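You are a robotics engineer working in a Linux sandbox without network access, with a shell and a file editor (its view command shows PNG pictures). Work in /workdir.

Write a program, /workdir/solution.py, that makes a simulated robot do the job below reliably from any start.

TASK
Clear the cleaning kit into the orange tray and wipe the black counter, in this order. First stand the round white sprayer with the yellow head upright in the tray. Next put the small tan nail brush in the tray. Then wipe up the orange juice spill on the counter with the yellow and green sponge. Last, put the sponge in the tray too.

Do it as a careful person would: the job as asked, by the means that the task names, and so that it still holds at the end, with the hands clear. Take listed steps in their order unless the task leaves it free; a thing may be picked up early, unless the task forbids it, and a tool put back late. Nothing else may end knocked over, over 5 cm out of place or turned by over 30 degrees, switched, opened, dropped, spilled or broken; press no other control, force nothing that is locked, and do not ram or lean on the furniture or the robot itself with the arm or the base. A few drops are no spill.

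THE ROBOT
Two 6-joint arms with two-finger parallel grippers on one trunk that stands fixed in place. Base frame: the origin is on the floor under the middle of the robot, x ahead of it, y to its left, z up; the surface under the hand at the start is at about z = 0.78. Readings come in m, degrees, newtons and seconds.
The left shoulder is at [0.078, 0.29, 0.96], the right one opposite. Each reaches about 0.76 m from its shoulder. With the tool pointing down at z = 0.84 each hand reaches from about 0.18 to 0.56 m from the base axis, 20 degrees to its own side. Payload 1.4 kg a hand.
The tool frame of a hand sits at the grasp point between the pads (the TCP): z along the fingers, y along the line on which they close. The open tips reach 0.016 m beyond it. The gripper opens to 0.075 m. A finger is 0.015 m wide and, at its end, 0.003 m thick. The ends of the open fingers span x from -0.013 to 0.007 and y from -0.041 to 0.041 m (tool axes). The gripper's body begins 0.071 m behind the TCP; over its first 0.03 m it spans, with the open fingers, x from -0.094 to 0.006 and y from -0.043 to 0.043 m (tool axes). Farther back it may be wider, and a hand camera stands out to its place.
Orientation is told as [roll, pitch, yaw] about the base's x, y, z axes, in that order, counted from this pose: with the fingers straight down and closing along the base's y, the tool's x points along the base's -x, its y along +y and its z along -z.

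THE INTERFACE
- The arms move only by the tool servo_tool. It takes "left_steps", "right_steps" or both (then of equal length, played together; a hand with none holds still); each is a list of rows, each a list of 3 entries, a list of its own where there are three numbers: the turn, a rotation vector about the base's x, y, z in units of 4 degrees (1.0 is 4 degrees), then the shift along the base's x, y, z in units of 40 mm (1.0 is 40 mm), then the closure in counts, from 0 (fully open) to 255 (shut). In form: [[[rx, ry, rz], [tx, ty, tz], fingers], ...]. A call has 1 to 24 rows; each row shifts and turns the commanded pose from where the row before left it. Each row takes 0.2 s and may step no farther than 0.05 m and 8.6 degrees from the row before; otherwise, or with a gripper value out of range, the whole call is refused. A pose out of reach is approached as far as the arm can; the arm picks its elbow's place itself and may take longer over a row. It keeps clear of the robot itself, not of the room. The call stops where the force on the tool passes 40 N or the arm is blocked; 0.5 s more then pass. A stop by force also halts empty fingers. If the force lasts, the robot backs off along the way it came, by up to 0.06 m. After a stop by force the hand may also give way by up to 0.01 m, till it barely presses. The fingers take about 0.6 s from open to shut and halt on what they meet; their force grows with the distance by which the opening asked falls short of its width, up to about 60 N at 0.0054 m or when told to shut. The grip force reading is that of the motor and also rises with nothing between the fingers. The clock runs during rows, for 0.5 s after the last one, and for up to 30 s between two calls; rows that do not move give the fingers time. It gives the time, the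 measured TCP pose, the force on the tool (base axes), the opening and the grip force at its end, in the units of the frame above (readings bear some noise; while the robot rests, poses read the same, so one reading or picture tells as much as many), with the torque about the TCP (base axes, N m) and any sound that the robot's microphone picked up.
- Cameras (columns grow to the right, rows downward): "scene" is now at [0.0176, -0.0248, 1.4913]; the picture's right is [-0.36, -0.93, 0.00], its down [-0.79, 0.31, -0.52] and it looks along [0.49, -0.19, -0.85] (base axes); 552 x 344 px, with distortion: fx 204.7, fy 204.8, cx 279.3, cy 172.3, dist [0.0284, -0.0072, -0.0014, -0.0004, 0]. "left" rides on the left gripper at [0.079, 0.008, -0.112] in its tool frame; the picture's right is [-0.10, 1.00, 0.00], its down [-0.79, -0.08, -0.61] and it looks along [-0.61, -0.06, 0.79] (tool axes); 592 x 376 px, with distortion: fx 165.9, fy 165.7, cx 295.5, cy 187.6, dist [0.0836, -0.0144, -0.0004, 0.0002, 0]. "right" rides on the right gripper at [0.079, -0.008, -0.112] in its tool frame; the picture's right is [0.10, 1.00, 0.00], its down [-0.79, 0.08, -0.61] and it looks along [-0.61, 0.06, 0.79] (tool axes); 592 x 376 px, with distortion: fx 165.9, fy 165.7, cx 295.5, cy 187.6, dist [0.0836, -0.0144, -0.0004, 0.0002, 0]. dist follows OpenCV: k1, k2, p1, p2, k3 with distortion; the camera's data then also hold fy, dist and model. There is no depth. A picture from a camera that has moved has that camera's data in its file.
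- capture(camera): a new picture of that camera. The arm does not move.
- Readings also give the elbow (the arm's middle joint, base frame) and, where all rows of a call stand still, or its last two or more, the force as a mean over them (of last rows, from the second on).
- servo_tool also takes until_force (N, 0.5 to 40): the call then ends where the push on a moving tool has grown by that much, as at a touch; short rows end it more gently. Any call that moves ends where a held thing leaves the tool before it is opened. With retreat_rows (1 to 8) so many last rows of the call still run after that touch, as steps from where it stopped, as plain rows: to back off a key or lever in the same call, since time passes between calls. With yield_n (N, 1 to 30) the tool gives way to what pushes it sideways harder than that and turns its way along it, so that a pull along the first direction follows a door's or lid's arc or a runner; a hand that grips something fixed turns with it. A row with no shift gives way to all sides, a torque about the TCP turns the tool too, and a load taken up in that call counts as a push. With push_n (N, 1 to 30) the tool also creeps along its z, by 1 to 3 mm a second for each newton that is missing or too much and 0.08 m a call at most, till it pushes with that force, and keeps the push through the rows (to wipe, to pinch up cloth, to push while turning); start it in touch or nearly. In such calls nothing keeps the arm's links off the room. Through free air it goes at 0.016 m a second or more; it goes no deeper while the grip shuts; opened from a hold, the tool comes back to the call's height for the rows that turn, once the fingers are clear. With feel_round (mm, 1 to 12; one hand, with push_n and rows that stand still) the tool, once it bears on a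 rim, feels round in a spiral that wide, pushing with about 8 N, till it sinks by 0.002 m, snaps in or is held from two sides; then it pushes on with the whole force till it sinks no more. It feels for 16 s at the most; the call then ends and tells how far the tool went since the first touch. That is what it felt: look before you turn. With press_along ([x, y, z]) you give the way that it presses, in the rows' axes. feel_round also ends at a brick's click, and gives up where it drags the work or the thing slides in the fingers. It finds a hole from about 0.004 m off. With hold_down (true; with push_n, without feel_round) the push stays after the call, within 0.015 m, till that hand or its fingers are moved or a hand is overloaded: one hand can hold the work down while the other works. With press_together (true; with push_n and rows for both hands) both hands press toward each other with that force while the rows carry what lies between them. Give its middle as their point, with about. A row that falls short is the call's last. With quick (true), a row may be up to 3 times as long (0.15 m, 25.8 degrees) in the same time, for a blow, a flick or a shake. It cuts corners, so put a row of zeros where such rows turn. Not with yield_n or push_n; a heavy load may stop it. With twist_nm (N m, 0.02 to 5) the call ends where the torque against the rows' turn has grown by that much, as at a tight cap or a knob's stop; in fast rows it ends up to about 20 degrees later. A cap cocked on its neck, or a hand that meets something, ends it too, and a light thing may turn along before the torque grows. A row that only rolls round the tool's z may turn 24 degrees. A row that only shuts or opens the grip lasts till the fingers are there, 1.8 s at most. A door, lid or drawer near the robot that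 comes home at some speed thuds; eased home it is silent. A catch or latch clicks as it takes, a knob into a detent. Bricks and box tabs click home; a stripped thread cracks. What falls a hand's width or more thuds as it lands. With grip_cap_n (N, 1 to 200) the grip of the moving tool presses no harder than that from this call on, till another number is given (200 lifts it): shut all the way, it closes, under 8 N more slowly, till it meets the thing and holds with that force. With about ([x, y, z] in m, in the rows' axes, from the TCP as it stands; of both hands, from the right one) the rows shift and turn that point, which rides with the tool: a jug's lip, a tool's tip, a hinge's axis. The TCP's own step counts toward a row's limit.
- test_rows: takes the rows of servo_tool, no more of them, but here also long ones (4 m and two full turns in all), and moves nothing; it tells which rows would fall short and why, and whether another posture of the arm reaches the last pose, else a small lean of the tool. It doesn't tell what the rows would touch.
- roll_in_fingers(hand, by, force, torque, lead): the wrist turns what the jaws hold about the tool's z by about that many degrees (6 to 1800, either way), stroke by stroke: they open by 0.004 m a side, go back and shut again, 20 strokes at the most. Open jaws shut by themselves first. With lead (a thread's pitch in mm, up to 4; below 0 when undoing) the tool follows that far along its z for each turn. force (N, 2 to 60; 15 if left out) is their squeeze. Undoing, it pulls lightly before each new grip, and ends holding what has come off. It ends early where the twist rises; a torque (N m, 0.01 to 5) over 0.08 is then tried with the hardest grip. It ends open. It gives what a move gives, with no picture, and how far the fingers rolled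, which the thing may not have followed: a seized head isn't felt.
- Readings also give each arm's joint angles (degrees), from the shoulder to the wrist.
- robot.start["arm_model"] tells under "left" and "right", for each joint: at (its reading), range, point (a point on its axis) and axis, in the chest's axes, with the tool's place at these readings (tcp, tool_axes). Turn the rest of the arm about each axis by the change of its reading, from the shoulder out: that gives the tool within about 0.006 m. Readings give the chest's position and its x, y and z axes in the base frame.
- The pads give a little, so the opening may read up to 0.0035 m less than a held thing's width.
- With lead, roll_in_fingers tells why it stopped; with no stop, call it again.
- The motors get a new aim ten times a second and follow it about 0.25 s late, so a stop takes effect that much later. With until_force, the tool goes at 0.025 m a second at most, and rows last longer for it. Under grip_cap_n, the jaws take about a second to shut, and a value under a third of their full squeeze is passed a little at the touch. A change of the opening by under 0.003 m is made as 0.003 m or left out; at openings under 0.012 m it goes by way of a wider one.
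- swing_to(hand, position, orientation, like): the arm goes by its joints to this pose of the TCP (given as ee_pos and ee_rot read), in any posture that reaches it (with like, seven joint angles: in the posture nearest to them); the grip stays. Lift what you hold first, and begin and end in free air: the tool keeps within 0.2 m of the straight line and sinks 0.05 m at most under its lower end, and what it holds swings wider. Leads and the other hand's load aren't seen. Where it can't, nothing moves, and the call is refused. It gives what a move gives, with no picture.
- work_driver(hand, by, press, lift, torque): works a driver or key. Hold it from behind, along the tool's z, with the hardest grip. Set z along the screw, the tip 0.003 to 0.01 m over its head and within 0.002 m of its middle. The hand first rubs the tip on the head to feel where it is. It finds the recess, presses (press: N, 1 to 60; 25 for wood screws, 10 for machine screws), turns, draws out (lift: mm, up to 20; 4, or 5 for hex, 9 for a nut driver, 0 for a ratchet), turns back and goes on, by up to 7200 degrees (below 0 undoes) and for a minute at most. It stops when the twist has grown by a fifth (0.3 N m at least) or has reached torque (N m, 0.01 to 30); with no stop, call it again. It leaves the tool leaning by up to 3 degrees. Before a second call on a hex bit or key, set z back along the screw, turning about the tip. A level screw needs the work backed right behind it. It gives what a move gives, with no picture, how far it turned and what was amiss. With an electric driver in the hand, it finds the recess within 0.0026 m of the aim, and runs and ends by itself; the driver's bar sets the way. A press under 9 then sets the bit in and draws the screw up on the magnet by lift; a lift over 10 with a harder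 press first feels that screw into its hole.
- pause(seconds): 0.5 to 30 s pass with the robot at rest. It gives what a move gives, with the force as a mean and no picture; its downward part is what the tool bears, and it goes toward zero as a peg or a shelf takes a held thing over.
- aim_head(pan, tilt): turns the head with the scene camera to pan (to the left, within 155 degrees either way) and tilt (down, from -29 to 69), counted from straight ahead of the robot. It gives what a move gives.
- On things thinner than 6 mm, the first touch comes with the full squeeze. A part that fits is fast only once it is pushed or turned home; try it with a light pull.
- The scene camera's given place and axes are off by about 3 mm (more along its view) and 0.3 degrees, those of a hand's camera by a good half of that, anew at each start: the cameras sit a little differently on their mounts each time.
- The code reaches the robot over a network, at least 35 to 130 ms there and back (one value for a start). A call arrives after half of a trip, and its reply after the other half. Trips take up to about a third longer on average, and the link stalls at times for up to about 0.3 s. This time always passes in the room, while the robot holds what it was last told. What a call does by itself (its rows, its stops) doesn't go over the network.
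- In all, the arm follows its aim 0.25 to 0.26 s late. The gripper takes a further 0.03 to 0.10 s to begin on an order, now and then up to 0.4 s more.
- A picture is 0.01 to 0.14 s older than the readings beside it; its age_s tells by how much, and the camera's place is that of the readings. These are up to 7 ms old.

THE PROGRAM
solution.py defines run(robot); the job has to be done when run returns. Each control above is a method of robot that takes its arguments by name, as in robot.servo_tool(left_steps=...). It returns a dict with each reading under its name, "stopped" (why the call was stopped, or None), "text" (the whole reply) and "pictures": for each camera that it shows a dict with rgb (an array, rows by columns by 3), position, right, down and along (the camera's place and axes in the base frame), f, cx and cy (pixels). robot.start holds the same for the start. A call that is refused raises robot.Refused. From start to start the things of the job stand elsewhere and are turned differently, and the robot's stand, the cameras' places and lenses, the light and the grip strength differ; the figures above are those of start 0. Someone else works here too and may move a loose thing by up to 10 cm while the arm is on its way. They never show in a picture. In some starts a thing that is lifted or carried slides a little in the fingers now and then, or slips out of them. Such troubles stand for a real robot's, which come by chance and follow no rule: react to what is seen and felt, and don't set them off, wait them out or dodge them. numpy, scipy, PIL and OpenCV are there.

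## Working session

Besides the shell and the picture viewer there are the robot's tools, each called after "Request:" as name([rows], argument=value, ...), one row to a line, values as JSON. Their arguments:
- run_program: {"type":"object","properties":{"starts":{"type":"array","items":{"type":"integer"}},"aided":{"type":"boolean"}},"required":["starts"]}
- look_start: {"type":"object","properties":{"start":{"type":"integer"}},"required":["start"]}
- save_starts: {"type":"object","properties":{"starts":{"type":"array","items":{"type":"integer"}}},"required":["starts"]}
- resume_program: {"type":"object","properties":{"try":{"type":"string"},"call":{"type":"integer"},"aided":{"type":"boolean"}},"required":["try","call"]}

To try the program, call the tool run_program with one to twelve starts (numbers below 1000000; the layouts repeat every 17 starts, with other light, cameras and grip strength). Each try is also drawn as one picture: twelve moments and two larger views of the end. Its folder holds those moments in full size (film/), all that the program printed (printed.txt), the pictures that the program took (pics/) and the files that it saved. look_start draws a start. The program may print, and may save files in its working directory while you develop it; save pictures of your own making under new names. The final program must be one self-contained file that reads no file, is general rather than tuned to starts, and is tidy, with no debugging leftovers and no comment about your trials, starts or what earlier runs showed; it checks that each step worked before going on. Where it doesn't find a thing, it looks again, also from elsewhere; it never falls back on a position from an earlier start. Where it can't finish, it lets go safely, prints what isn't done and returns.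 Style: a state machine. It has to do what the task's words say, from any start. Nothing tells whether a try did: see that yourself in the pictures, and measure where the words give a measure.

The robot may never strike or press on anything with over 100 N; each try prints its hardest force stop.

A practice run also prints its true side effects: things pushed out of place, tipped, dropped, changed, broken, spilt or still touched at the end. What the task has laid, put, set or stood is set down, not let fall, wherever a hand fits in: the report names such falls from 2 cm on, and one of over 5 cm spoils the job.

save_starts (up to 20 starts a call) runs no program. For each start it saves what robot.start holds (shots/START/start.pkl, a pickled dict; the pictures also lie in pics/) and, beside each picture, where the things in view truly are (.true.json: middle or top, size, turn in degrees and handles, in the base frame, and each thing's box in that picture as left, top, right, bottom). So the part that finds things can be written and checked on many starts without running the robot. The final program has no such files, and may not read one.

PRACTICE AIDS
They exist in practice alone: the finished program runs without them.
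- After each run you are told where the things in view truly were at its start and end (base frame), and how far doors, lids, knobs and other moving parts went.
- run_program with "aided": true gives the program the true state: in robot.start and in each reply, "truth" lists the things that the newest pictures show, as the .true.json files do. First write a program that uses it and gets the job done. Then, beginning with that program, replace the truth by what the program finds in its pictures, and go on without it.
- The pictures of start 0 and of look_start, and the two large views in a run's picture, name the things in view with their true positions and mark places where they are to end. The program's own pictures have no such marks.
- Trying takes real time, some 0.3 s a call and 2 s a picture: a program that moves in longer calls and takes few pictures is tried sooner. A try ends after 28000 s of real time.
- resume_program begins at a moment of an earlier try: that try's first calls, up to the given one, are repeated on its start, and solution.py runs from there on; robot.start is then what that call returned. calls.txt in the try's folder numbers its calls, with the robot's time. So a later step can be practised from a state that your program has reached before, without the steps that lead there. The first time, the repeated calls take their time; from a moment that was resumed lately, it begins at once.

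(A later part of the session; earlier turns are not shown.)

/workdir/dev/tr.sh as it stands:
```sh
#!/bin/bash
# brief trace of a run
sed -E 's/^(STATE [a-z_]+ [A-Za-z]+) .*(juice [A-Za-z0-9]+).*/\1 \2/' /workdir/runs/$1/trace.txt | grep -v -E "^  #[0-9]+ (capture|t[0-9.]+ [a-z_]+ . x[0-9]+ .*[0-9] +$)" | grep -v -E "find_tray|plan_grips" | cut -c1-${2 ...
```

```bash
cd /workdir; cat src/10_geometry.py src/20_shapes.py
```

```text
"""Clear the cleaning kit into the orange tray and wipe the juice off the counter.

A state machine (class Job) does the four steps in order and looks at the result of each.
Things are found by fitting their outlines in the pictures. The tray also serves as the target
against which the arms' joint readings are calibrated. Lengths are in metres, angles in degrees,
and a pose is a 4 x 4 matrix in the base frame; most functions also take stacks of poses.
"""
import itertools
import re
from collections import Counter

import cv2
import numpy as np
from scipy.ndimage import distance_transform_edt, gaussian_filter1d, map_coordinates
from scipy.spatial.transform import Rotation

COUNTER = 0.78
X, Y, Z = np.eye(3)


class Setback(Exception):
    """A step did not go as planned and has to be tried again."""


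# ---------------------------------------------------------------- geometry

def unit(v):
    return v / (np.linalg.norm(v, axis=-1, keepdims=True) + 1e-12)


def wrap(angle, period=360.0):
    return (angle + period / 2) % period - period / 2


def shift(offset):
    offset = np.asarray(offset, float)
    pose = np.tile(np.eye(4), offset.shape[:-1] + (1, 1))
    pose[..., :3, 3] = offset
    return pose


def turn(rotvec):
    rotvec = np.asarray(rotvec, float)
    pose = np.tile(np.eye(4), rotvec.shape[:-1] + (1, 1))
    matrices = Rotation.from_rotvec(rotvec.reshape(-1, 3), degrees=True).as_matrix()
    pose[..., :3, :3] = matrices.reshape(rotvec.shape[:-1] + (3, 3))
    return pose


def about(axis, angle):
    return turn(np.multiply.outer(angle, axis))


def upright(x, y, z, yaw):
    return shift(np.stack(np.broadcast_arrays(x, y, z), -1)) @ about(Z, yaw)


def tool_turn(heading, lean=0.0, roll=0.0):
    """Fingers down, their tips swung toward the heading by lean, the camera behind them."""
    return about(Z, heading) @ about(X, roll) @ about(Y, 180.0 - np.asarray(lean))


def place_of(pose):
    return pose[..., :3, 3]


def yaw_of(pose):
    return np.degrees(np.arctan2(pose[..., 1, 0], pose[..., 0, 0]))


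def inverse(pose):
    return np.linalg.inv(pose)


def apply(pose, points):
    return points @ np.swapaxes(pose[..., :3, :3], -1, -2) + pose[..., None, :3, 3]


def difference(start, end):
    """The rotation vector and the shift that lead from one pose to another."""
    rotation = Rotation.from_matrix(end[:3, :3] @ start[:3, :3].T)
    return rotation.as_rotvec(degrees=True), place_of(end) - place_of(start)


def displaced(pose, rotvec, offset):
    """The pose turned about its own origin and shifted, both in the base's axes."""
    return shift(place_of(pose) + offset) @ turn(rotvec) @ shift(-place_of(pose)) @ pose


def between(start, end, step, step_angle=5.0):
    """Evenly spaced poses on the straight way after start, up to end."""
    rotvec, offset = difference(start, end)
    count = int(max(1, np.ceil(np.linalg.norm(offset) / step),
                    np.ceil(np.linalg.norm(rotvec) / step_angle)))
    share = np.arange(1, count + 1)[:, None] / count
    return displaced(start, share * rotvec, share * offset)


def raised(pose, height):
    return shift(Z * height) @ pose


def standing(pose, height=COUNTER):
    return upright(pose[0, 3], pose[1, 3], height, yaw_of(pose))


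def aligned(pose, like):
    """A block looks the same turned by half a turn: take the turn that is nearer to a known pose."""
    return pose if pose[:3, 0] @ like[:3, 0] >= 0 else pose @ about(Z, 180.0)


def differ(first, second, length, angle):
    rotvec, offset = difference(first, second)
    return np.linalg.norm(offset) > length or np.linalg.norm(rotvec) > angle


def grid(*ranges):
    """All combinations of the ranges, as one array for each."""
    return np.array(list(itertools.product(*ranges)), float).T


def corners(xs, ys, zs):
    return grid(xs, ys, zs).T


def slab(length, width, radius, *heights):
    """The outline of a rounded rectangle at each of the heights."""
    angle = np.radians(np.add.outer([0, 90, 180, 270], np.linspace(0, 90, 5)))
    x = np.array([[1], [-1], [-1], [1]]) * (length / 2 - radius) + radius * np.cos(angle)
    y = np.array([[1], [1], [-1], [-1]]) * (width / 2 - radius) + radius * np.sin(angle)
    return np.vstack([np.c_[x.ravel(), y.ravel(), np.full(x.size, z)] for z in heights])


def lathe(*profile):
    """Rings round the z axis, each given as (radius, height)."""
    angle = np.linspace(0, 2 * np.pi, 20, endpoint=False)
    return np.vstack([np.c_[r * np.cos(angle), r * np.sin(angle), np.full(20, z)]
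                      for r, z in profile])


def box_distance(points, low, high):
    """Signed distance of points from an axis-parallel box."""
    out = np.array([np.maximum(a - p, p - b) for p, a, b in zip(np.moveaxis(points, -1, 0), low, high)])
    return np.sqrt((np.maximum(out, 0) ** 2).sum(0)) + np.minimum(out.max(0), 0)


def robust_fit(residuals, spread, scales, start=None):
    """Parameters, expected within spread of zero, that bring most residuals (pixels) to zero."""
    spread = np.asarray(spread, float)
    x = np.zeros(len(spread)) if start is None else start / spread
    steps = np.eye(len(x)) * 1e-3
    for scale in scales:
        for _ in range(6):
            r = residuals(x * spread)
            slope = np.stack([(residuals((x + s) * spread) - r) * 1e3 for s in steps], 1)
            weighted = slope.T * (0.5 / (1 + (r / scale) ** 2) ** 2)
            change = np.linalg.solve(weighted @ slope + np.eye(len(x)), -weighted @ r - x)
            x = x + change
            if np.abs(change).max() < 0.003:
                break
    return x * spread, residuals(x * spread)


# ---------------------------------------------------------------- shapes
# A thing's frame lies in the middle of its underside, x along its length (or its nozzle).
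# "parts" gives, for each colour, the convex solids that make up its outline. "width" is the opening
# of the fingers that hold it, "give" how far it may be squashed, and "approach" where the hand
# comes from, in the tool's frame.

class Tray:
    name = "tray"
    floor, rim = 0.004, 0.058
    half_floor = np.array([0.112, 0.080])
    parts = {"orange": [
        np.vstack([slab(0.276, 0.213, 0.021, 0.0485, 0.0535), slab(0.265, 0.202, 0.016, rim)]),
        np.vstack([slab(0.222, 0.163, 0.011, 0.0005), slab(0.260, 0.194, 0.011, 0.052)])]}

    @classmethod
    def distance(cls, points):
        """Signed distance from the walls and the rim."""
        height = points[..., 2]
        out = box_distance(points[..., :2], -cls.half_floor, cls.half_floor)
        flare = 0.014 * np.clip(height / 0.05, 0, 1)
        wall = np.maximum(np.maximum(flare - out, out - flare - 0.005), height - cls.rim)
        lip = box_distance(np.stack([out, height], -1), [0.014, 0.048], [0.027, cls.rim])
        return np.minimum(wall, lip)


def in_tray(pose, tray):
    return bool(np.all(np.abs(place_of(inverse(tray) @ pose)[:2]) < Tray.half_floor))


class Block:
    """A box-like thing of two "layers", its top first, that is taken across its width."""
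    approach, headroom = shift([0, 0, -0.07]), 0.0
    best_lean, tumbled, symmetric = 20, False, True

    @classmethod
    def distance(cls, points):
        return box_distance(points, cls.size * [-0.5, -0.5, 0], cls.size * [0.5, 0.5, 1])

    @classmethod
    def skin(cls):
        return corners(np.linspace(-0.5, 0.5, 7), (-0.5, 0, 0.5), (0, 1)) * cls.size

    @classmethod
    def rolled(cls, angle):
        """The block's pose when it is rolled about its length by the angle and rests on a surface."""
        pose = about(X, angle) @ shift(-Z * cls.size[2] / 2)
        return raised(pose, -apply(pose, np.vstack(list(cls.layers.values())))[:, 2].min())

    @classmethod
    def rolled_layers(cls, angle):
        return {colour: apply(cls.rolled(angle), solid) for colour, solid in cls.layers.items()}


class Brush(Block):
    name = "nail brush"
    size = np.array([0.095, 0.036, 0.034])
    width, grip_opening, give = 0.036, 0.0, 0.0
    approach_opening, release_opening, fingertips_at = 0.062, 0.048, 0.008
    layers = {"tan": np.vstack([slab(0.0946, 0.0356, 0.012, 0.018, 0.0295),
                                slab(0.0866, 0.0276, 0.008, 0.0135, 0.034)]),
              "white": slab(0.074, 0.024, 0.004, 0.0, 0.0135)}
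    parts = {"tan": [layers["tan"]]}


class BrushOnSide(Brush):
    """A block that has tumbled is taken by its upper edge; on its side, its top faces along y."""
    size, layers = Brush.size[[0, 2, 1]], Brush.rolled_layers(-90)
    parts = {"tan": [layers["tan"]]}
    best_lean, tumbled, symmetric, fingertips_at = 0, True, False, 0.02


class BrushOnBack(Brush):
    layers = Brush.rolled_layers(180)
    parts = {"tan": [layers["tan"]]}
    best_lean, tumbled, fingertips_at = 0, True, 0.02


class Sponge(Block):
    name = "sponge"
    size = np.array([0.094, 0.064, 0.032])
    width, grip_opening, give = 0.041, 0.041, 0.006
    approach_opening, release_opening, fingertips_at = 0.075, 0.075, 0.009
    layers = {"green": slab(0.0905, 0.062, 0.003, 0.023, 0.031),
              "yellow": slab(0.0905, 0.062, 0.003, 0.0, 0.023)}
    parts = {"sponge": [slab(0.0905, 0.062, 0.003, 0.002, 0.0295)]}


class SpongeOnSide(Sponge):
    size, layers = Sponge.size[[0, 2, 1]], Sponge.rolled_layers(-90)
    parts = {"sponge": [np.vstack(list(layers.values()))]}
    width, grip_opening, approach_opening, release_opening = 0.02, 0.02, 0.06, 0.05
    best_lean, tumbled, symmetric, fingertips_at = 0, True, False, 0.042


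class SpongeOnBack(Sponge):
    layers = Sponge.rolled_layers(180)
    best_lean, tumbled, fingertips_at = 0, True, 0.016


class BrushTop(Brush):
    """In the tray the sides take on its orange, and only the top keeps its own colour."""
    parts = {"tan": [np.vstack([slab(0.0946, 0.0356, 0.012, 0.027), slab(0.0866, 0.0276, 0.008, 0.034)])]}


class SpongeTop(Sponge):
    parts = {"green": [slab(0.0905, 0.062, 0.003, 0.026, 0.031)]}


TUMBLED = {Brush: (BrushOnSide, BrushOnBack), Sponge: (SpongeOnSide, SpongeOnBack)}


class Sprayer:
    name, tumbled, symmetric = "sprayer", False, False
    width, grip_opening, give = 0.02, 0.0, 0.0
    approach_opening, release_opening = 0.06, 0.05
    approach, headroom = shift([0.04, 0, -0.045]), 0.035
    profile = ((0.036, 0), (0.040, 0.015), (0.044, 0.05), (0.0435, 0.065), (0.040, 0.08),
               (0.032, 0.097), (0.021, 0.109), (0.013, 0.114))
    head = np.array([[x, y, z] for y in (-0.0075, 0.0075) for x, z in (
        (-0.023, 0.163), (-0.022, 0.175), (-0.003, 0.189), (0.047, 0.188), (0.047, 0.174),
        (0.005, 0.164))])
    parts = {"yellow": [head, lathe((0.0098, 0.143), (0.0098, 0.166))],
             "white": [lathe(*profile), lathe((0.013, 0.11), (0.013, 0.125))]}

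    @classmethod
    def distance(cls, points):
        off_axis = np.hypot(points[..., 0], points[..., 1])
        along = points[..., 2] - np.clip(points[..., 2], 0.02, 0.07)
        return np.min([np.hypot(off_axis, along) - 0.045,
                       box_distance(points, [-0.016, -0.016, 0.11], [0.016, 0.016, 0.145]),
                       box_distance(points, [-0.024, -0.01, 0.143], [0.058, 0.01, 0.19]),
                       box_distance(points, [0.025, -0.006, 0.112], [0.066, 0.006, 0.17])], 0)

    @classmethod
    def skin(cls):
        return np.vstack([lathe(*cls.profile[:6]), cls.head, [[0.066, 0, 0.114], [0.058, 0, 0.18]]])


class Gripper:
    """The hand's shape in its tool frame."""
    widest, for_nudging = 0.075, 0.015
    # Cross-sections of a finger: z, x of its back and front edges, thickness.
    finger = np.array([[0.016, -0.008, 0.007, 0.003], [-0.005, -0.022, 0.008, 0.007],
                       [-0.045, -0.051, 0.011, 0.018], [-0.066, -0.060, 0.010, 0.024]])

    @classmethod
    def solids(cls, opening):
        """The convex solids that hide part of the hand camera's picture."""
        half = opening / 2
        solids = [corners((-0.094, 0.006), (-0.048, 0.048), (-0.085, -0.06)),
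                  corners((-0.075, -0.014), (-0.03, 0.03), (-0.18, -0.07)),
                  corners((-0.094, 0.01), (-half - 0.024, half + 0.024), (-0.07, -0.06))]
        for side in (-1, 1):
            solids.append(np.vstack([corners((back, front), (side * half, side * (half + t)), (z,))
                                     for z, back, front, t in cls.finger]))
        return solids

    @classmethod
    def fingers(cls, opening):
        depth = np.linspace(-0.016, 0.056, 10)
        back, front, thick = (np.interp(depth, -cls.finger[:, 0], cls.finger[:, k]) for k in (1, 2, 3))
        return np.vstack([corners((b, (b + f) / 2, f), side * (opening / 2 + np.array([0, t])), (-d,))
                          for d, b, f, t in zip(depth, back, front, thick) for side in (-1, 1)])

    @classmethod
    def body(cls, opening):
        half = max(0.048, opening / 2 + 0.024)
        return np.vstack([
            corners(np.linspace(-0.094, 0.01, 6), np.linspace(-half, half, 7), (-0.058,)),
            corners((-0.094, -0.044, 0.006), (-0.045, 0, 0.045), (-0.08, -0.10)),
            corners((-0.074, -0.014), (-0.025, 0.025), (-0.125, -0.15)),
            corners((0.02, 0.045), (-0.012, 0.012), (-0.116,)),
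            corners((0.071, 0.086, 0.101), (-0.021, 0.021), (-0.136, -0.107))])
```

```bash
cd /workdir; cat src/30_vision.py
```

```text
# ---------------------------------------------------------------- vision

class View:
    """A picture and its camera. For a hand camera, hand is the tool's pose in the camera's frame."""

    # Hue range, saturation range and least chroma (of 255).
    COLOURS = {"orange": (3, 17, 0.30, 1.0, 18), "tan": (18, 38, 0.28, 0.85, 14),
               "green": (90, 165, 0.12, 1.0, 6), "yellow": (39, 66, 0.38, 1.0, 10)}

    def __init__(self, picture, hand=None, opening=None):
        axes = np.array([picture["right"], picture["down"], picture["along"]], float).T
        self.pose = shift(picture["position"])
        self.pose[:3, :3] = Rotation.from_matrix(axes).as_matrix()
        self.focal = picture["f"]
        self.matrix = np.array([[picture["f"], 0, picture["cx"]],
                                [0, picture.get("fy", picture["f"]), picture["cy"]], [0, 0, 1.0]])
        self.lens = np.array(picture.get("dist", np.zeros(5)), float)
        self.image = white_balanced(developed(np.asarray(picture["rgb"], np.float32)))
        self.hue, self.saturation, value = cv2.split(cv2.cvtColor(self.image / 255, cv2.COLOR_RGB2HSV))
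        self.value = value * 255
        hidden = np.ones(self.value.shape, bool)
        hidden[1:-1, 1:-1] = False
        if hand is not None:
            hidden |= self.silhouette(self.pose @ hand, Gripper.solids(opening))
        self.hidden = grown(hidden, 4)

    def project(self, points):
        """Pixels of base-frame points."""
        local = apply(inverse(self.pose), points)
        x, y = np.moveaxis(local[..., :2] / np.maximum(local[..., 2:], 1e-3), -1, 0)
        k1, k2, p1, p2, k3 = self.lens
        r = np.minimum(x * x + y * y, 4.5)
        gain = 1 + r * (k1 + r * (k2 + r * k3))
        flat = np.stack([x * gain + 2 * p1 * x * y + p2 * (r + 2 * x * x),
                         y * gain + 2 * p2 * x * y + p1 * (r + 2 * y * y)], -1)
        return np.clip(flat * np.diag(self.matrix)[:2] + self.matrix[:2, 2], -3000, 3000)

    def rays(self, pixels):
        """Directions of pixels in the camera's own axes."""
        if len(pixels) == 0:
            return np.zeros((0, 3))
        flat = cv2.undistortPointsIter(np.asarray(pixels, float).reshape(-1, 1, 2), self.matrix,
                                       self.lens, None, None, (3, 30, 1e-6))[:, 0]
        return unit(np.c_[flat, np.ones(len(flat))])

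    def on_level(self, pixels, height):
        """Where the pixels' rays come down to that height."""
        rays = self.rays(pixels) @ self.pose[:3, :3].T
        eye = place_of(self.pose)
        return eye + rays * ((height - eye[2]) / np.minimum(rays[:, 2], -0.02))[:, None]

    def looks_down_on(self, pose):
        """Whether a thing is seen steeply enough to tell where it is."""
        x, y, z = place_of(self.pose - pose)
        return np.hypot(x, y) < 1.2 * z

    def silhouette(self, pose, solids):
        mask = np.zeros(self.value.shape, np.uint8)
        for solid in solids:
            points = apply(pose, solid)
            points = points[apply(inverse(self.pose), points)[:, 2] > 0.005]
            if len(points) > 2:
                hull = cv2.convexHull(self.project(points).astype(np.float32))
                cv2.fillConvexPoly(mask, np.round(hull * 8).astype(np.int32), 1, shift=3)
        return mask > 0

    def mask(self, colour):
        if colour == "sponge":
            return closed(self.mask("green") | self.mask("yellow"))
        if colour == "rough":
            smooth = cv2.GaussianBlur(self.value, (0, 0), 1.5) + 1e-3
            return cv2.GaussianBlur(np.abs(self.value / smooth - 1), (0, 0), 1.5) > 0.028
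        if colour == "white":
            return (self.saturation < 0.25) & (self.value > 62)
        hue0, hue1, least, most, chroma = self.COLOURS[colour]
        mask = ((self.hue >= hue0) & (self.hue <= hue1) & (self.saturation >= least)
                & (self.saturation <= most) & (self.value * self.saturation >= chroma))
        return closed(mask) if colour == "green" else mask

    def outline(self, blob):
        """Rays along the part of a blob's edge that is in plain view, to a fraction of a pixel."""
        contours = cv2.findContours(blob.astype(np.uint8), cv2.RETR_EXTERNAL, cv2.CHAIN_APPROX_NONE)[0]
        edge = gaussian_filter1d(max(contours, key=len)[:, 0].astype(float), 1.5, axis=0, mode="wrap")
        along = unit(np.roll(edge, -1, 0) - np.roll(edge, 1, 0))
        outward = np.c_[-along[:, 1], along[:, 0]]
        samples = edge[:, None] + outward[:, None] * np.arange(-3, 3.6, 0.5)[:, None]
        colour = np.stack([map_coordinates(self.image[..., k], samples[..., ::-1].transpose(2, 0, 1),
                                           order=1, mode="nearest") for k in range(3)], -1)
        contrast = colour[:, :1] - colour[:, -1:]
        strength = (contrast ** 2).sum(-1)
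        inside = np.clip(((colour - colour[:, -1:]) * contrast).sum(-1) / (strength + 1e-6), 0, 1)
        column, row = np.round(edge).astype(int).T
        keep = ~self.hidden[row, column] & (strength[:, 0] > 100)
        pixels = (edge + outward * (inside.sum(1, keepdims=True) / 2 - 3.25))[keep]
        return self.rays(pixels[::1 + len(pixels) // 250])

    def gaps(self, pose, solids, rays):
        """By how many pixels each ray passes outside the solids, when they are at that pose."""
        to_camera = inverse(self.pose) @ pose
        gaps = []
        for solid in solids:
            seen = unit(apply(to_camera, solid))
            axis = unit(seen.sum(0))
            across = unit(np.cross(axis, Y))
            flat = seen @ np.c_[across, np.cross(axis, across)] / np.maximum(seen @ axis, 0.05)[:, None]
            hull = seen[cv2.convexHull(flat.astype(np.float32), returnPoints=False)[:, 0]]
            gaps.append((rays @ unit(np.cross(np.roll(hull, -1, 0), hull)).T).max(1))
        return np.min(gaps, 0) * self.focal


def developed(image):
    """The image with less grain; a very dark one is also brightened."""
    level = max(np.percentile(image.max(-1), 80), 1.0)
    if level > 58:
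        return cv2.GaussianBlur(image, (0, 0), 0.7)
    return (100 * (cv2.GaussianBlur(image, (0, 0), 1.2) / level) ** 0.75).astype(np.float32)


def white_balanced(image):
    """The image with its colour cast taken out, so that what is nearly grey in it comes out grey."""
    pixels = image[::4, ::4].reshape(-1, 3)
    pixels = pixels[(pixels.min(1) > 35) & (pixels.max(1) < 240)]
    tints, cast = pixels / pixels.mean(1, keepdims=True), np.ones(3, np.float32)
    for play in (0.2, 0.1, 0.06):
        grey = tints[np.abs(tints - cast).max(1) < play]
        if len(grey) > 100:
            cast = np.median(grey, 0)
    return image / cast


def grown(mask, radius):
    disc = cv2.getStructuringElement(cv2.MORPH_ELLIPSE, (2 * radius + 1, 2 * radius + 1))
    return cv2.dilate(mask.astype(np.uint8), disc) > 0


def closed(mask):
    return cv2.morphologyEx(mask.astype(np.uint8), cv2.MORPH_CLOSE, np.ones((3, 3))) > 0


def blobs(mask, least=15):
    """The mask's connected patches, largest first."""
    mask = cv2.morphologyEx(mask.astype(np.uint8), cv2.MORPH_OPEN, np.ones((3, 3)))
    _, labels, stats, _ = cv2.connectedComponentsWithStats(mask)
    order = 1 + np.argsort(-stats[1:, cv2.CC_STAT_AREA])
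    return [labels == k for k in order if stats[k, cv2.CC_STAT_AREA] >= least]


def specks(mask, most=15):
    """The mask's patches of no more than a few pixels."""
    _, labels, stats, _ = cv2.connectedComponentsWithStats(mask.astype(np.uint8))
    return mask & (stats[labels, cv2.CC_STAT_AREA] <= most)


def hull_of(blob):
    hull = cv2.convexHull(pixels_of(blob).astype(np.int32))
    return cv2.fillConvexPoly(np.zeros(blob.shape, np.uint8), hull, 1) > 0


def pixels_of(mask):
    return np.argwhere(mask)[:, ::-1]


def footprint(view, blob, height):
    """Middle, length, width and yaw of the smallest rectangle round a blob at that height."""
    points = view.on_level(pixels_of(blob & grown(~blob, 1)), height)[:, :2]
    middle, sides, yaw = cv2.minAreaRect(points.astype(np.float32))
    return np.array(middle), max(sides), min(sides), yaw + (90 if sides[1] > sides[0] else 0)


def refine(view, shape, pose, edges, spread, scales=(6, 2.5, 1.0), pivot=None):
    """Fit a pose to outline rays (by colour); spread holds the play along and about the axes.

    The axes are the base's, through the thing's origin, unless a pivot's pose gives others.
    Returns the pose and the share of the rays that lie on its outline.
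    """
    free = np.flatnonzero(spread)
    pivot = shift(place_of(pose)) if pivot is None else pivot
    local = inverse(pivot) @ pose

    def posed(x):
        change = np.zeros(6)
        change[free] = x
        return pivot @ shift(change[:3]) @ turn(change[3:]) @ local

    def residuals(x):
        trial = posed(x)
        return np.concatenate([view.gaps(trial, shape.parts[c], rays) for c, rays in edges.items()])

    x, gaps = robust_fit(residuals, np.asarray(spread)[free], scales)
    return posed(x), np.mean(np.abs(gaps) < 1.3)


def filled(view, shape, pose, colour):
    """How much of a thing's visible silhouette has its colour, and how much of it is visible."""
    region = view.silhouette(pose, shape.parts[colour])
    visible = region & ~view.hidden
    return view.mask(colour)[visible].sum() / max(visible.sum(), 1), visible.sum() / max(region.sum(), 1)


def find_tray(view, last=None):
    """The tray's pose; given its last pose, most of it may be hidden."""
    patches = blobs(view.mask("orange"), 100)[:3]
    rays = np.vstack([np.zeros((0, 3))] + [view.outline(blob) for blob in patches])
    if len(rays) < 40:
        return None
    middle, _, _, yaw = footprint(view, patches[0], COUNTER + Tray.rim)
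    guesses = ([] if last is None else [last]) + [upright(*middle, COUNTER, yaw + extra) for extra in (0, 90)]
    best, best_share = None, 0.55 if last is None else 0.25
    for guess in guesses:
        pose, _ = refine(view, Tray, guess, {"orange": rays}, (0.05, 0.05, 0, 0, 0, 20))
        share = outline_found(view, Tray, pose, "orange", rays)
        if share > best_share:
            best, best_share = pose, share + 0.03
    return best


def find_either_way(view, shape, tray, last=None):
    """A thing's shape as it lies, tumbled or not, and its pose; None if it is not seen."""
    pose = find_thing(view, shape, tray, last)
    if shape is Sprayer or (pose is not None and in_tray(pose, tray)):
        return None if pose is None else (shape, pose)
    best, best_match = None, 0.6
    for way in (shape, *TUMBLED[shape]):
        pose = find_thing(view, way, tray, last) if way.tumbled else pose
        match = 0.0 if pose is None else layers_match(view, way, pose) + 0.05 * (not way.tumbled)
        if match > best_match:
            best, best_match = (way, pose), match
        if match > 0.9:
            break
    return best


def layers_match(view, shape, pose, rigour=0.2):
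    """The share of a block's silhouette in which its top's colour is there or not as it should be.

    Where the other layer should show its colour and does not, that counts less by rigour.
    """
    (top_colour, top), (other_colour, other) = shape.layers.items()
    seen = [view.silhouette(pose, [solid]) & ~view.hidden for solid in (top, other)]
    whole = seen[0] | seen[1]
    eye, outward = place_of(inverse(pose) @ view.pose), top.mean(0) - other.mean(0)
    top_seen = seen[0] if (eye - top.mean(0)) @ outward > 0 else seen[0] & ~seen[1]
    if not whole.any():
        return 0.0
    coloured = view.mask(top_colour)
    worth = 1 - rigour * ~(top_seen | coloured | view.mask(other_colour))
    if top_colour == "tan" and coloured[whole].any():
        # Through the bristles the wood looks paler and rough; the juice is of a deeper colour.
        tones = view.saturation[whole & coloured]
        coloured &= (view.saturation > 0.84 * np.percentile(tones, 80)) | ~view.mask("rough")
        worth *= 1 - 3 * max(np.median(tones) - 0.5, 0)
    return np.mean(((coloured == top_seen) * worth)[whole])


def find_thing(view, shape, tray, last=None):
    """The pose of a thing of the kit. Given its last pose, it is sought near that, height included."""
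    play = 0.0 if last is None else 0.008
    if shape is Sprayer:
        return find_sprayer(view, play, last)
    if shape.tumbled:
        return find_tumbled(view, shape, *((np.eye(4), 0.88) if last is None else (last, 0.05)))
    if last is None or in_tray(last, tray):
        pose = find_block(view, BrushTop if shape is Brush else SpongeTop, tray, 0.15, play)
        if pose is not None and in_tray(pose, tray):
            return pose
    return find_block(view, shape, *((np.eye(4), 0.88) if last is None else (last, 0.15)), play)


def find_block(view, shape, near, reach, height_play):
    """The pose of the brush or the sponge lying flat within reach of another pose."""
    (colour, _), = shape.parts.items()
    best, best_score = None, 0.62
    for blob in block_patches(view, colour, view.mask(colour)):
        middle, length, _, yaw = footprint(view, blob, COUNTER + shape.size[2] - 0.006)
        rays = view.outline(blob)
        if not 0.04 < length < 0.26 or len(rays) < 20:
            continue
        if np.linalg.norm(middle - near[:2, 3]) > reach:
            continue
        if shape is Sponge and not is_sponge_coloured(view, blob):
            continue
        for guess in block_guesses(view, shape, blob, middle, length, yaw):
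            for play in (height_play, 0.0):
                pose, share = refine(view, shape, guess, {colour: rays}, (0.03, 0.03, play, 0, 0, 30))
                if -0.007 < pose[2, 3] - COUNTER < 0.014:
                    break
            fill, visible = filled(view, shape, pose, colour)
            score = outline_found(view, shape, pose, colour, rays) * fill + 0.05 * share
            if visible > 0.45 and score > best_score:
                best, best_score = pose, score
            if score > 0.92:
                break
    return best


def find_tumbled(view, shape, near, reach):
    """The pose of a block on its side or on its back; the bristles may hide part of the brush's wood."""
    (colour, _), = shape.parts.items()
    best, best_score = None, 0.0
    for blob in map(hull_of, block_patches(view, colour, closed(view.mask(colour)))):
        middle, length, _, yaw = footprint(view, blob, COUNTER + shape.size[2] / 2)
        rays = view.outline(blob)
        if not 0.04 < length < 0.26 or len(rays) < 20 or np.linalg.norm(middle - near[:2, 3]) > reach:
            continue
        for extra in range(0, 360, 45):
            pose, _ = refine(view, shape, upright(*middle, COUNTER, yaw + extra), {colour: rays},
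                             (0.03, 0.03, 0, 0, 0, 30))
            region = view.silhouette(pose, shape.parts[colour]) & ~view.hidden
            overlap = (region & blob).sum() / ((region | blob) & ~view.hidden).sum()
            fit = overlap * (1 + outline_found(view, shape, pose, colour, rays)) / 2
            score = fit * layers_match(view, shape, pose, 1.0) if fit > 0.58 else 0.0
            if score > best_score:
                best, best_score = pose, score
    return best


def sponge_lies_flat(view, spot):
    """Whether the sponge is seen to lie level near that spot, rather than tilted or lifted."""
    for shape in (SpongeTop, Sponge):
        (colour, solids), = shape.parts.items()
        for blob in blobs(view.mask(colour) & grown(view.silhouette(spot, solids), 30), 500)[:1]:
            rays = view.outline(blob)
            if len(rays) > 40:
                spread = 0.02, 0.02, 0.008, 0, 0, 20
                pose, share = refine(view, shape, spot, {colour: rays}, spread, (20, 6, 1.0))
                if share > 0.6 and pose[2, 3] < spot[2, 3] + 0.014:
                    return True
    return False


def block_patches(view, colour, mask):
    """The patches of a mask that may be a block."""
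    patches = blobs(mask, 30)[:6]
    if colour == "tan":
        patches += [part for blob in patches[:3] for part in blobs(paler_part(view, blob), 30)[:1]]
    return patches


def paler_part(view, blob):
    """Where the brush and the juice run into each other, the brush is the paler and brighter one."""
    core = blob & ~grown(~blob, 2)
    if not core.any():
        return core
    level, _ = cv2.threshold((255 * view.saturation[core]).astype(np.uint8), 0, 1, cv2.THRESH_OTSU)
    pale = blob & (255 * view.saturation <= level)
    pale = cv2.morphologyEx(pale.astype(np.uint8), cv2.MORPH_OPEN, np.ones((5, 5))) > 0
    if not pale.any() or not (core & ~pale).any():
        return pale
    return pale & (np.percentile(view.value[pale], 70) > 1.2 * np.median(view.value[core & ~pale]))


def block_guesses(view, shape, blob, middle, length, yaw):
    """Poses to start a fit from: the blob's own, then its ends, as it may run into a neighbour."""
    for extra in (0, 90, 45, -45):
        yield upright(*middle, COUNTER, yaw + extra)
    if length > 1.2 * shape.size[0]:
        for end, extra in itertools.product((-1, 1), (0, 90, 45, -45)):
            spare = length - (shape.size[0] if extra == 0 else 0.055)
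            yield upright(*middle, COUNTER, yaw) @ upright(end * spare / 2, 0, 0, extra)


def outline_found(view, shape, pose, colour, rays):
    """The share of a thing's expected outline along which an edge was seen."""
    region = view.silhouette(pose, shape.parts[colour])
    expected = pixels_of(region & grown(~region, 1) & ~view.hidden)
    rays = rays[np.abs(view.gaps(pose, shape.parts[colour], rays)) < 1.2 + len(expected) / 400]
    if len(expected) < 10 or len(rays) < 10:
        return 0.0
    nearest = np.arccos(np.clip(view.rays(expected) @ rays.T, -1, 1).max(1)) * view.focal
    return np.mean(nearest < 2.5)


def is_sponge_coloured(view, blob):
    """Green alone may be soap, yellow alone the sprayer; the sponge's green is the darker one."""
    green, yellow = (blob & view.mask("green")).sum(), (blob & view.mask("yellow")).sum()
    return green > 0.03 * blob.sum() and (yellow > 0.02 * blob.sum()
                                          or np.median(view.saturation[blob]) < 0.6)


def sprayer_heads(view):
    """The patches that may be the sprayer's head: yellow, and in part purer than the sponge."""
    pure = view.saturation > 0.72
    return [blob for blob in blobs(view.mask("yellow"), 15)[:5] if pure[blob].mean() > 0.2]


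def find_sprayer(view, height_play=0.0, last=None):
    """The pose of the sprayer standing upright; given its last pose, turned about like that."""
    best, best_score = None, 0.6
    tilt_play = 250 * height_play
    for blob in sprayer_heads(view):
        middle, _, _, yaw = footprint(view, blob, COUNTER + 0.176)
        edges = {"yellow": view.outline(blob)}
        if len(edges["yellow"]) < 12:
            continue
        yaws = yaw + np.array([0, 180, 90, -90]) if last is None else [yaw_of(last)]
        guesses = [upright(*middle, COUNTER, guess) @ shift([-0.008, 0, 0]) for guess in yaws]
        for guess in ([] if last is None else [last]) + guesses:
            pose, _ = refine(view, Sprayer, guess, edges, (0.03, 0.03, 0, 0, 0, 40), (4, 1.5))
            pose, score = fit_sprayer(view, pose, edges, (0.02, 0.02, height_play, tilt_play, tilt_play, 20))
            if score > best_score:
                best, best_score = pose, score
            if score > 0.88:
                return best
    return best


def fit_sprayer(view, pose, edges, spread):
    """Refine the sprayer's pose with the outline of its body as well; returns it with a score."""
    body = blobs(view.mask("white") & grown(view.silhouette(pose, Sprayer.parts["white"]), 9), 60)
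    if not body:
        return pose, 0.0
    pose, _ = refine(view, Sprayer, pose, dict(edges, white=view.outline(body[0])), spread, (3, 1.0))
    on_head = np.mean(np.abs(view.gaps(pose, Sprayer.parts["yellow"], edges["yellow"])) < 1.5)
    fills = [filled(view, Sprayer, pose, colour)[0] for colour in Sprayer.parts]
    return pose, (on_head + sum(fills)) / 3 if min(fills) > 0.45 else 0.0


def find_held(view, shape, tool, held):
    """A held thing's pose in the tool's frame, given how it was held before; None if unclear."""
    edges = {}
    for colour, solids in shape.parts.items():
        expected = view.silhouette(tool @ held, solids) & ~view.hidden
        patches = blobs(view.mask(colour) & grown(expected, 45), 100)
        if not patches:
            return None
        edges[colour] = view.outline(max(patches, key=lambda blob: (blob & expected).sum()))
    if min(map(len, edges.values())) < 20:
        return None
    pose, _ = refine(view, shape, tool @ held, edges, (0.005, 0.001, 0.005, 1, 10, 1), (12, 4, 1.5), tool)
    found = [outline_found(view, shape, pose, colour, rays) for colour, rays in edges.items()]
    fills = [filled(view, shape, pose, colour)[0] for colour in edges]
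    return inverse(tool) @ pose if np.mean(found) > 0.4 and min(fills) > 0.6 else None


def covered(view, things):
    """The pixels that show the things."""
    mask = np.zeros(view.value.shape, bool)
    for shape, pose in things.items():
        for solids in shape.parts.values():
            mask |= view.silhouette(pose, solids)
    return grown(mask, 2)


class Spill:
    """The juice: the largest flat tan patch with bare counter round it."""

    def __init__(self, view, patch):
        self.juice = self.outset = view.on_level(pixels_of(patch), COUNTER)
        self.brightness = np.median(view.value[patch])

    @classmethod
    def find(cls, view, things):
        known = covered(view, things)
        for patch in blobs(view.mask("tan") & ~known, 60):
            middle, length, width, _ = footprint(view, patch, COUNTER)
            border = grown(patch, 5) & ~grown(patch, 2) & ~known
            bare = np.mean(view.value[border] < 0.6 * np.median(view.value[patch]))
            if bare > 0.75 and 0.04 < width and length < 0.25 and np.linalg.norm(middle) < 0.8:
                return cls(view, patch)
        return None

    def look_again(self, view, things, clutter, for_drops=False):
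        """Note the juice that is left; the film that a wipe leaves is much darker.

        A single drop is hardly larger than a pixel, and so it looks dimmer and paler.
        """
        def nearby(mask, reach):
            points = view.on_level(pixels_of(mask & ~covered(view, things)), COUNTER)
            away = np.linalg.norm(points[:, None] - self.outset[::2], axis=-1).min(-1)
            return points[(away < reach) & (clutter.distance(points) > 0.005)]

        puddles = nearby(view.mask("tan") & (view.value > 0.55 * self.brightness), 0.05)
        self.juice = puddles if len(puddles) > 2 else puddles[:0]
        if for_drops:
            drops = specks(view.value > 0.43 * self.brightness) & (view.hue < 45) & (view.saturation > 0.1)
            self.juice = np.vstack([self.juice, nearby(drops, 0.02)])


class Clutter:
    """The other things on the counter: a map of the distance from all that is not dark."""

    CORNER, CELL, CELLS, HEIGHT = np.array([0.1, -0.8]), 0.005, (180, 320), 0.04

    def __init__(self, view, things, spill):
        cells = np.moveaxis(np.indices(self.CELLS), 0, -1) * self.CELL + self.CORNER
        pixels = view.project(np.insert(cells, 2, COUNTER, -1))
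        juice = np.zeros(view.value.shape, bool)
        juice[tuple(np.round(view.project(spill.outset)).astype(int).T[::-1])] = True
        bright = (view.value > 0.6 * spill.brightness) & ~covered(view, things) & ~grown(juice, 3)
        busy = np.any([np.zeros_like(bright), *blobs(bright, 30)], 0)
        taken = map_coordinates(busy, np.moveaxis(pixels[..., ::-1], -1, 0), order=0, cval=1)
        self.gaps = (distance_transform_edt(~taken) - distance_transform_edt(taken)) * self.CELL

    def distance(self, points):
        cells = np.moveaxis((points[..., :2] - self.CORNER) / self.CELL, -1, 0)
        beside = map_coordinates(self.gaps, cells, order=1, mode="nearest")
        return np.maximum(beside, points[..., 2] - COUNTER - self.HEIGHT)
```

```bash
cd /workdir; cat dev/lg.py dev/t57.py dev/t54.py dev/t38.py; cat runs/034_start75031/printed.txt; bash dev/tr.sh 034_start75031 170 | tail -60
```

```text
import sys,glob,time; sys.path.insert(0,'/workdir/dev')
from core import *
import pickle
np.set_printoptions(precision=4,suppress=True,linewidth=190)
def load(n):
    if isinstance(n,str) and "_" in n: return pickle.load(open(f"/workdir/runs/{n.replace(chr(95),chr(95)+chr(115)+chr(116)+chr(97)+chr(114)+chr(116))}/log.pkl","rb"))
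    d=glob.glob('/workdir/runs/%03d_*'%int(n))[0]; return pickle.load(open(d+'/log.pkl','rb'))
def view(log,i):
    name,kw,r=log[i]; c=kw['camera']; pic=r['pictures'][c]
    if c=='scene': return View(pic)
    V=View(pic,inverse(kw['cam'])@kw['hand'],kw['opening']); V.pose=kw['cam']; V.hand=kw['hand']; return V
def pic(log,i,scale=1.,gamma=.7,crop=None):
    name,kw,r=log[i]; im=r['pictures'][kw['camera']]['rgb'][:,:,::-1]
    im=(255*np.clip(im/210.,0,1)**gamma).astype(np.uint8)
    im=cv2.resize(im,None,fx=scale,fy=scale,interpolation=cv2.INTER_CUBIC)
    return im
def draw(im,V,shape,pose,scale=1.,col=(0,255,0)):
    if pose is None: return im
    for solids in shape.parts.values():
        for s in solids:
            h=cv2.convexHull(((V.project(apply(pose,s))+.5)*scale-.5).astype(np.float32))
            cv2.polylines(im,[np.round(h*8).astype(np.int32)],True,col,1,cv2.LINE_AA,3)
    return im
def sheet(ims,cols=2,labels=None,name='a'):
    H=max(i.shape[0] for i in ims); W=max(i.shape[1] for i in ims); out=np.zeros((H*-(-len(ims)//cols),W*cols,3),np.uint8)
    for k,im in enumerate(ims):
        y,x=k//cols*H,k%cols*W; out[y:y+im.shape[0],x:x+im.shape[1]]=im
        if labels is not None: cv2.putText(out,str(labels[k]),(x+4,y+16),0,.55,(0,255,255),2)
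    cv2.imwrite(f'/workdir/viz/{name}.png',out)
def top(log,i,c=(.42,.22),half=.14,px=.0008,gain=150.,gamma=.7,V=None):
    V=V or view(log,i); name,kw,r=log[i]; im=r['pictures'][kw['camera']]['rgb'][:,:,::-1]
    a=np.arange(half,-half,-px); Yy,Xx=np.meshgrid(a+c[1],a+c[0]); P=np.stack([Xx,Yy,Xx*0+COUNTER],-1)
    u=V.project(P.reshape(-1,3)).reshape(*Xx.shape,2).astype(np.float32)
    o=cv2.remap(im,u[...,0],u[...,1],cv2.INTER_CUBIC); o=(255*np.clip(o/gain,0,1)**gamma).astype(np.uint8)
    for x in np.arange(-1,1,.05):
        for y in np.arange(-1,1,.05):
            cv2.circle(o,(int(round((c[1]+half-y)/px)),int(round((c[0]+half-x)/px))),1,(0,255,0) if round(x*20)%2 or round(y*20)%2 else (0,0,255),-1)
    return o
if __name__=='__main__':
    log=load(sys.argv[1]); ids=[int(a) for a in sys.argv[2:]]
    sheet([pic(log,i) for i in ids],2 if len(ids)<7 else 3,ids)
import sys; sys.path.insert(0,'/workdir/dev')
from lg import *
log=load(sys.argv[1]); ims=[]
for i in map(int,sys.argv[2:]):
    V=view(log,i); held=log[i][1]['held']; h=find_held(V,Sprayer,V.hand,held)
    im=draw(pic(log,i,1.5),V,Sprayer,V.hand@held,1.5,(0,0,255)); ims.append(draw(im,V,Sprayer,None if h is None else V.hand@h,1.5)[:,230:680])
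sheet(ims,3,sys.argv[2:])
import sys; sys.path.insert(0,'/workdir/dev')
from lg import *
import core,os
class R:
    def __init__(s,st): s.start=st
ns=[]
for d in sorted(sum([glob.glob('/workdir/runs/%s_*'%p) for p in sys.argv[1:]],[])):
    log=pickle.load(open(d+'/log.pkl','rb'))
    st=[(i,s[0],s[1]) for i,e in enumerate(log) for s in e[1].get('states',[])]
    ins=[(i,s) for i,n,s in st if n=='inspect']
    if not ins: continue
    sc=[i for i,e in enumerate(log) if e[0]=='capture' and e[1]['camera']=='scene']
    i0,snap=ins[-1]; nxt=[s for i,n,s in st if i>i0][0]
    def mk(snap):
        sp=Spill.__new__(Spill); sp.__dict__.update(snap['spill']); cl=Clutter.__new__(Clutter); cl.__dict__.update(snap['clutter'])
        things={getattr(core,k):v for k,v in snap['things'].items()}
        arm=Arm(R(log[0][2]),snap['side']); a=snap['arms'][snap['side']]
        arm.joint_error,arm.base_error,arm.held,arm.read_pose,arm.opening=a['joint_error'],a['base_error'],a['held'],a['read_pose'],a['opening']
        return sp,cl,things,arm
    sp,cl,things,arm=mk(nxt)
    V=view(log,[i for i in sc if i>i0][1])
    sp.look_again(V,{**things,Sponge:arm.pose@arm.held},cl,True)
    extra=plan_strokes(arm,sp.juice,things,cl) if len(sp.juice) else []
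    if len(sp.juice): print(os.path.basename(d),len(sp.juice),sp.juice.mean(0),[place_of(s)[:,:2].round(3).tolist() for s in extra])
    sp,cl,things,arm=mk([s for i,n,s in st if n=='wipe'][0])
    S=plan_strokes(arm,sp.juice,things,cl); left=np.ones(len(sp.juice),bool)
    for a,b in S:
        l=apply(inverse(a),sp.juice); L=np.linalg.norm(place_of(b-a)); left&=~((abs(l[:,0])<.03)&(l[:,1]>-.01)&(l[:,1]<L+.01))
    ns.append((len(S),int(left.sum())))
print(ns)
import sys; sys.path.insert(0,'/workdir/dev')
from lg import *
import glob,os
ims=[];labels=[]
for d in sorted(glob.glob('/workdir/runs/%s_*'%sys.argv[1])):
    log=pickle.load(open(d+'/log.pkl','rb'))
    sc=[i for i,e in enumerate(log) if e[0]=='capture' and e[1]['camera']=='scene']
    snap=[s[1] for e in log for s in e[1].get('states',[])][-1]
    c=snap['spill']['outset'].mean(0)[:2] if snap['spill'] else (.42,.22)
    ims.append(np.hstack([top(log,sc[0],c,.11,.0014),top(log,sc[-1],c,.11,.0014)])); labels.append(os.path.basename(d)[9:])
sheet(ims,4,labels)
Setback in stow: stopped in row 5 (left hand): the held thing left the tool; the commanded pose is now the measured one
Not done: put the nail brush in the tray; wipe up the juice; put the sponge in the tray
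STATE survey None juice None
STATE choose None juice 539
STATE calibrate Sprayer juice 539
    calibrate (np.True_, array([ 0.561 , -0.0691,  0.0765,  1.2651,  1.1461,  3.788 ]), array([ 0.0095, -0.0033, -0.0039]))
STATE reach Sprayer juice 539
    look_closely Sprayer(0.463 -0.271 0.778 y89 t0)
STATE grasp Sprayer juice 539
  #14 t25.2 servo r x4  [0.4585, -0.3256, 0.9709] [-2.9, -31.1, 93.6] [-6.1, 1.9, -3.1] 0.0599 0.1   err -0.4 2.6 0.5
  #15 t25.9 servo r x1  [0.4643, -0.3267, 0.9715] [-4.6, -30.6, 94.0] [8.2, -2.7, 2.5] 0.0599 0.0   err 0.2 -3.2 -0.3
  #16 t26.7 servo r x1  [0.4601, -0.3267, 0.9719] [-3.9, -30.5, 93.7] [-2.0, -0.1, -1.7] 0.0599 0.1   err 0.1 1.0 -0.8
    look_closely Sprayer(0.461 -0.270 0.779 y91 t0)
  #18 t28.1 servo r x3  [0.4618, -0.3004, 0.9639] [-3.9, -30.9, 95.1] [-0.5, -0.5, -1.7] 0.0599 0.1   err 1.4 -0.9 -0.5
    look_closely Sprayer(0.462 -0.269 0.780 y90 t0)
  #20 t29.1 servo r x1  [0.4604, -0.2935, 0.9641] [-4.1, -30.7, 94.5] [7.2, -2.8, 2.1] 0.0599 0.1   err 0.2 0.4 -1.4
  #21 t29.9 servo r x1  [0.4613, -0.2862, 0.9611] [-4.1, -31.0, 94.6] [1.7, -0.5, -1.0] 0.0599 0.0   err -0.1 -0.4 -0.2
  #22 t30.7 servo r x1  [0.4608, -0.2794, 0.9577] [-3.4, -30.9, 93.9] [2.0, -1.0, 0.0] 0.0599 0.0   err 0.3 0.1 1.0
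  #23 t31.5 servo r x1  [0.4616, -0.2733, 0.9569] [-4.0, -30.8, 94.2] [6.3, -1.6, 1.3] 0.0599 0.1   err 0.1 -0.6 -0.3
  #24 t32.2 servo r x1  [0.4612, -0.2673, 0.9543] [-4.0, -31.1, 94.2] [4.1, -1.2, 1.0] 0.0599 0.0   err 0.8 -0.2 -0.1
  #27 t35.9 servo r x4  [0.4589, -0.2659, 0.9752] [-2.6, -31.2, 93.5] [-7.4, 1.6, -4.2] 0.0196 55.8   err 2.1 1.8 4.0
    find_held (array([ 0.4353, -0.7262,  0.2409]), array([-0.0008, -0.0007,  0.0004]))
STATE stow Sprayer juice 539
    plan_spot (0.508 -0.095 0.784 y30 t0)
    find_held (array([ 0.0921,  0.6581, -0.1672]), array([ 0.0008,  0.0004, -0.0009]))
  #32 t43.3 servo r x7  [0.5061, -0.0955, 0.9823] [-1.1, -31.3, 34.0] [7.5, 5.4, 1.2] 0.0196 55.7   err 2.2 -2.3 1.3
    find_held (array([-0.0118, -0.6794,  0.0135]), array([-0.0021, -0.0002,  0.0015]))
  #34 t44.5 servo r x2  [0.5038, -0.0938, 0.9739] [-1.0, -32.1, 33.9] [5.8, 2.8, 0.1] 0.0196 55.7   err -0.1 0.5 -0.9
    find_held (array([ 0.0438, -0.0382, -0.0374]), array([-0.0001, -0.0001,  0.0001]))
  #36 t46.4 servo r x5  [0.5037, -0.0956, 0.9611] [-0.8, -32.7, 34.0] [5.7, 2.7, 1.4] 0.0196 56.5   err -1.4 -0.9 -4.8
  #38 t49.8 servo r x6  [0.4573, -0.1228, 0.9824] [-1.0, -33.6, 33.9] [4.9, 2.7, 1.0] 0.0496 0.0   err -5.0 -0.3 -1.0
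STATE survey Sprayer juice 539
STATE choose Sprayer juice 536
STATE calibrate Brush juice 536
    calibrate (np.True_, array([-0.1316, -0.1284,  0.0066, -1.0774,  1.2738, -4.9659]), array([-0.004 , -0.0075, -0.0061]))
STATE reach Brush juice 536
    look_closely Brush(0.366 0.178 0.777 y106 t0)
STATE grasp Brush juice 536
  #51 t70.7 servo l x3  [0.355, 0.1952, 0.8451] [-3.7, -20.2, -67.8] [-0.3, 1.6, 2.0] 0.0622 0.1   err -1.3 -1.0 -0.2
    look_closely Brush(0.365 0.176 0.777 y106 t0)
  #53 t72.6 servo l x1  [0.3568, 0.1928, 0.8371] [-3.7, -20.1, -68.2] [-2.5, -0.5, 2.4] 0.0622 0.1   err -0.0 0.8 0.4
  #54 t73.4 servo l x1  [0.3565, 0.19, 0.8295] [-3.7, -20.1, -68.3] [-2.1, 2.2, 2.2] 0.0622 0.0   err 0.1 -0.3 0.6
  #55 t74.2 servo l x1  [0.3574, 0.187, 0.8224] [-3.7, -20.2, -68.4] [-1.4, 1.1, 2.9] 0.0622 0.1   err -0.5 -0.2 0.4
  #56 t75.0 servo l x1  [0.3578, 0.1856, 0.8153] [-3.8, -20.0, -68.0] [0.8, 0.5, 2.1] 0.0622 0.0   err 0.5 -0.2 -0.2
  #57 t75.7 servo l x1  [0.3586, 0.1824, 0.8083] [-3.4, -20.5, -68.2] [-2.0, 1.5, 1.9] 0.0622 0.1   err -0.3 -0.3 -0.5
  #60 t79.2 servo l x4  [0.3578, 0.1828, 0.8314] [-3.7, -20.0, -68.1] [0.7, 0.4, -2.5] 0.0352 56.1   err 0.0 0.1 -0.2
STATE stow Brush juice 536
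    plan_spot (0.433 -0.010 0.784 y105 t0)
  #62 t83.6 servo l x13  [0.3791, 0.1552, 0.9124] [-3.3, -20.4, -68.3] [0.7, 0.3, -0.6] 0.0 39.9 stopped in row 5 (left hand): the held thing left the tool; the commanded
SETBACK stopped in row 5 (left hand): the held thing left the tool; the commanded pose is now the measured one
STATE recover Brush juice 536
  #64 t87.2 servo l x6  [0.371, 0.179, 0.9776] [-3.4, -20.2, -68.5] [0.6, -0.5, -1.6] 0.0477 0.1   err 1.1 -1.0 0.1
STATE survey Brush juice 536
STATE search Brush juice 562
  #96 t150.9 servo l x21  [0.484, 0.336, 1.0333] [-1.2, -18.1, -37.6] [-8.2, -1.0, -5.9] 0.0477 0.1  ['left hand out of reach, approached as far as the arm can: row 20 (r
STATE survey Brush juice 562
STATE search Brush juice 569
STATE survey Brush juice 569
STATE search Brush juice 557
STATE give_up Brush juice 557
cpu 43.848418774
```

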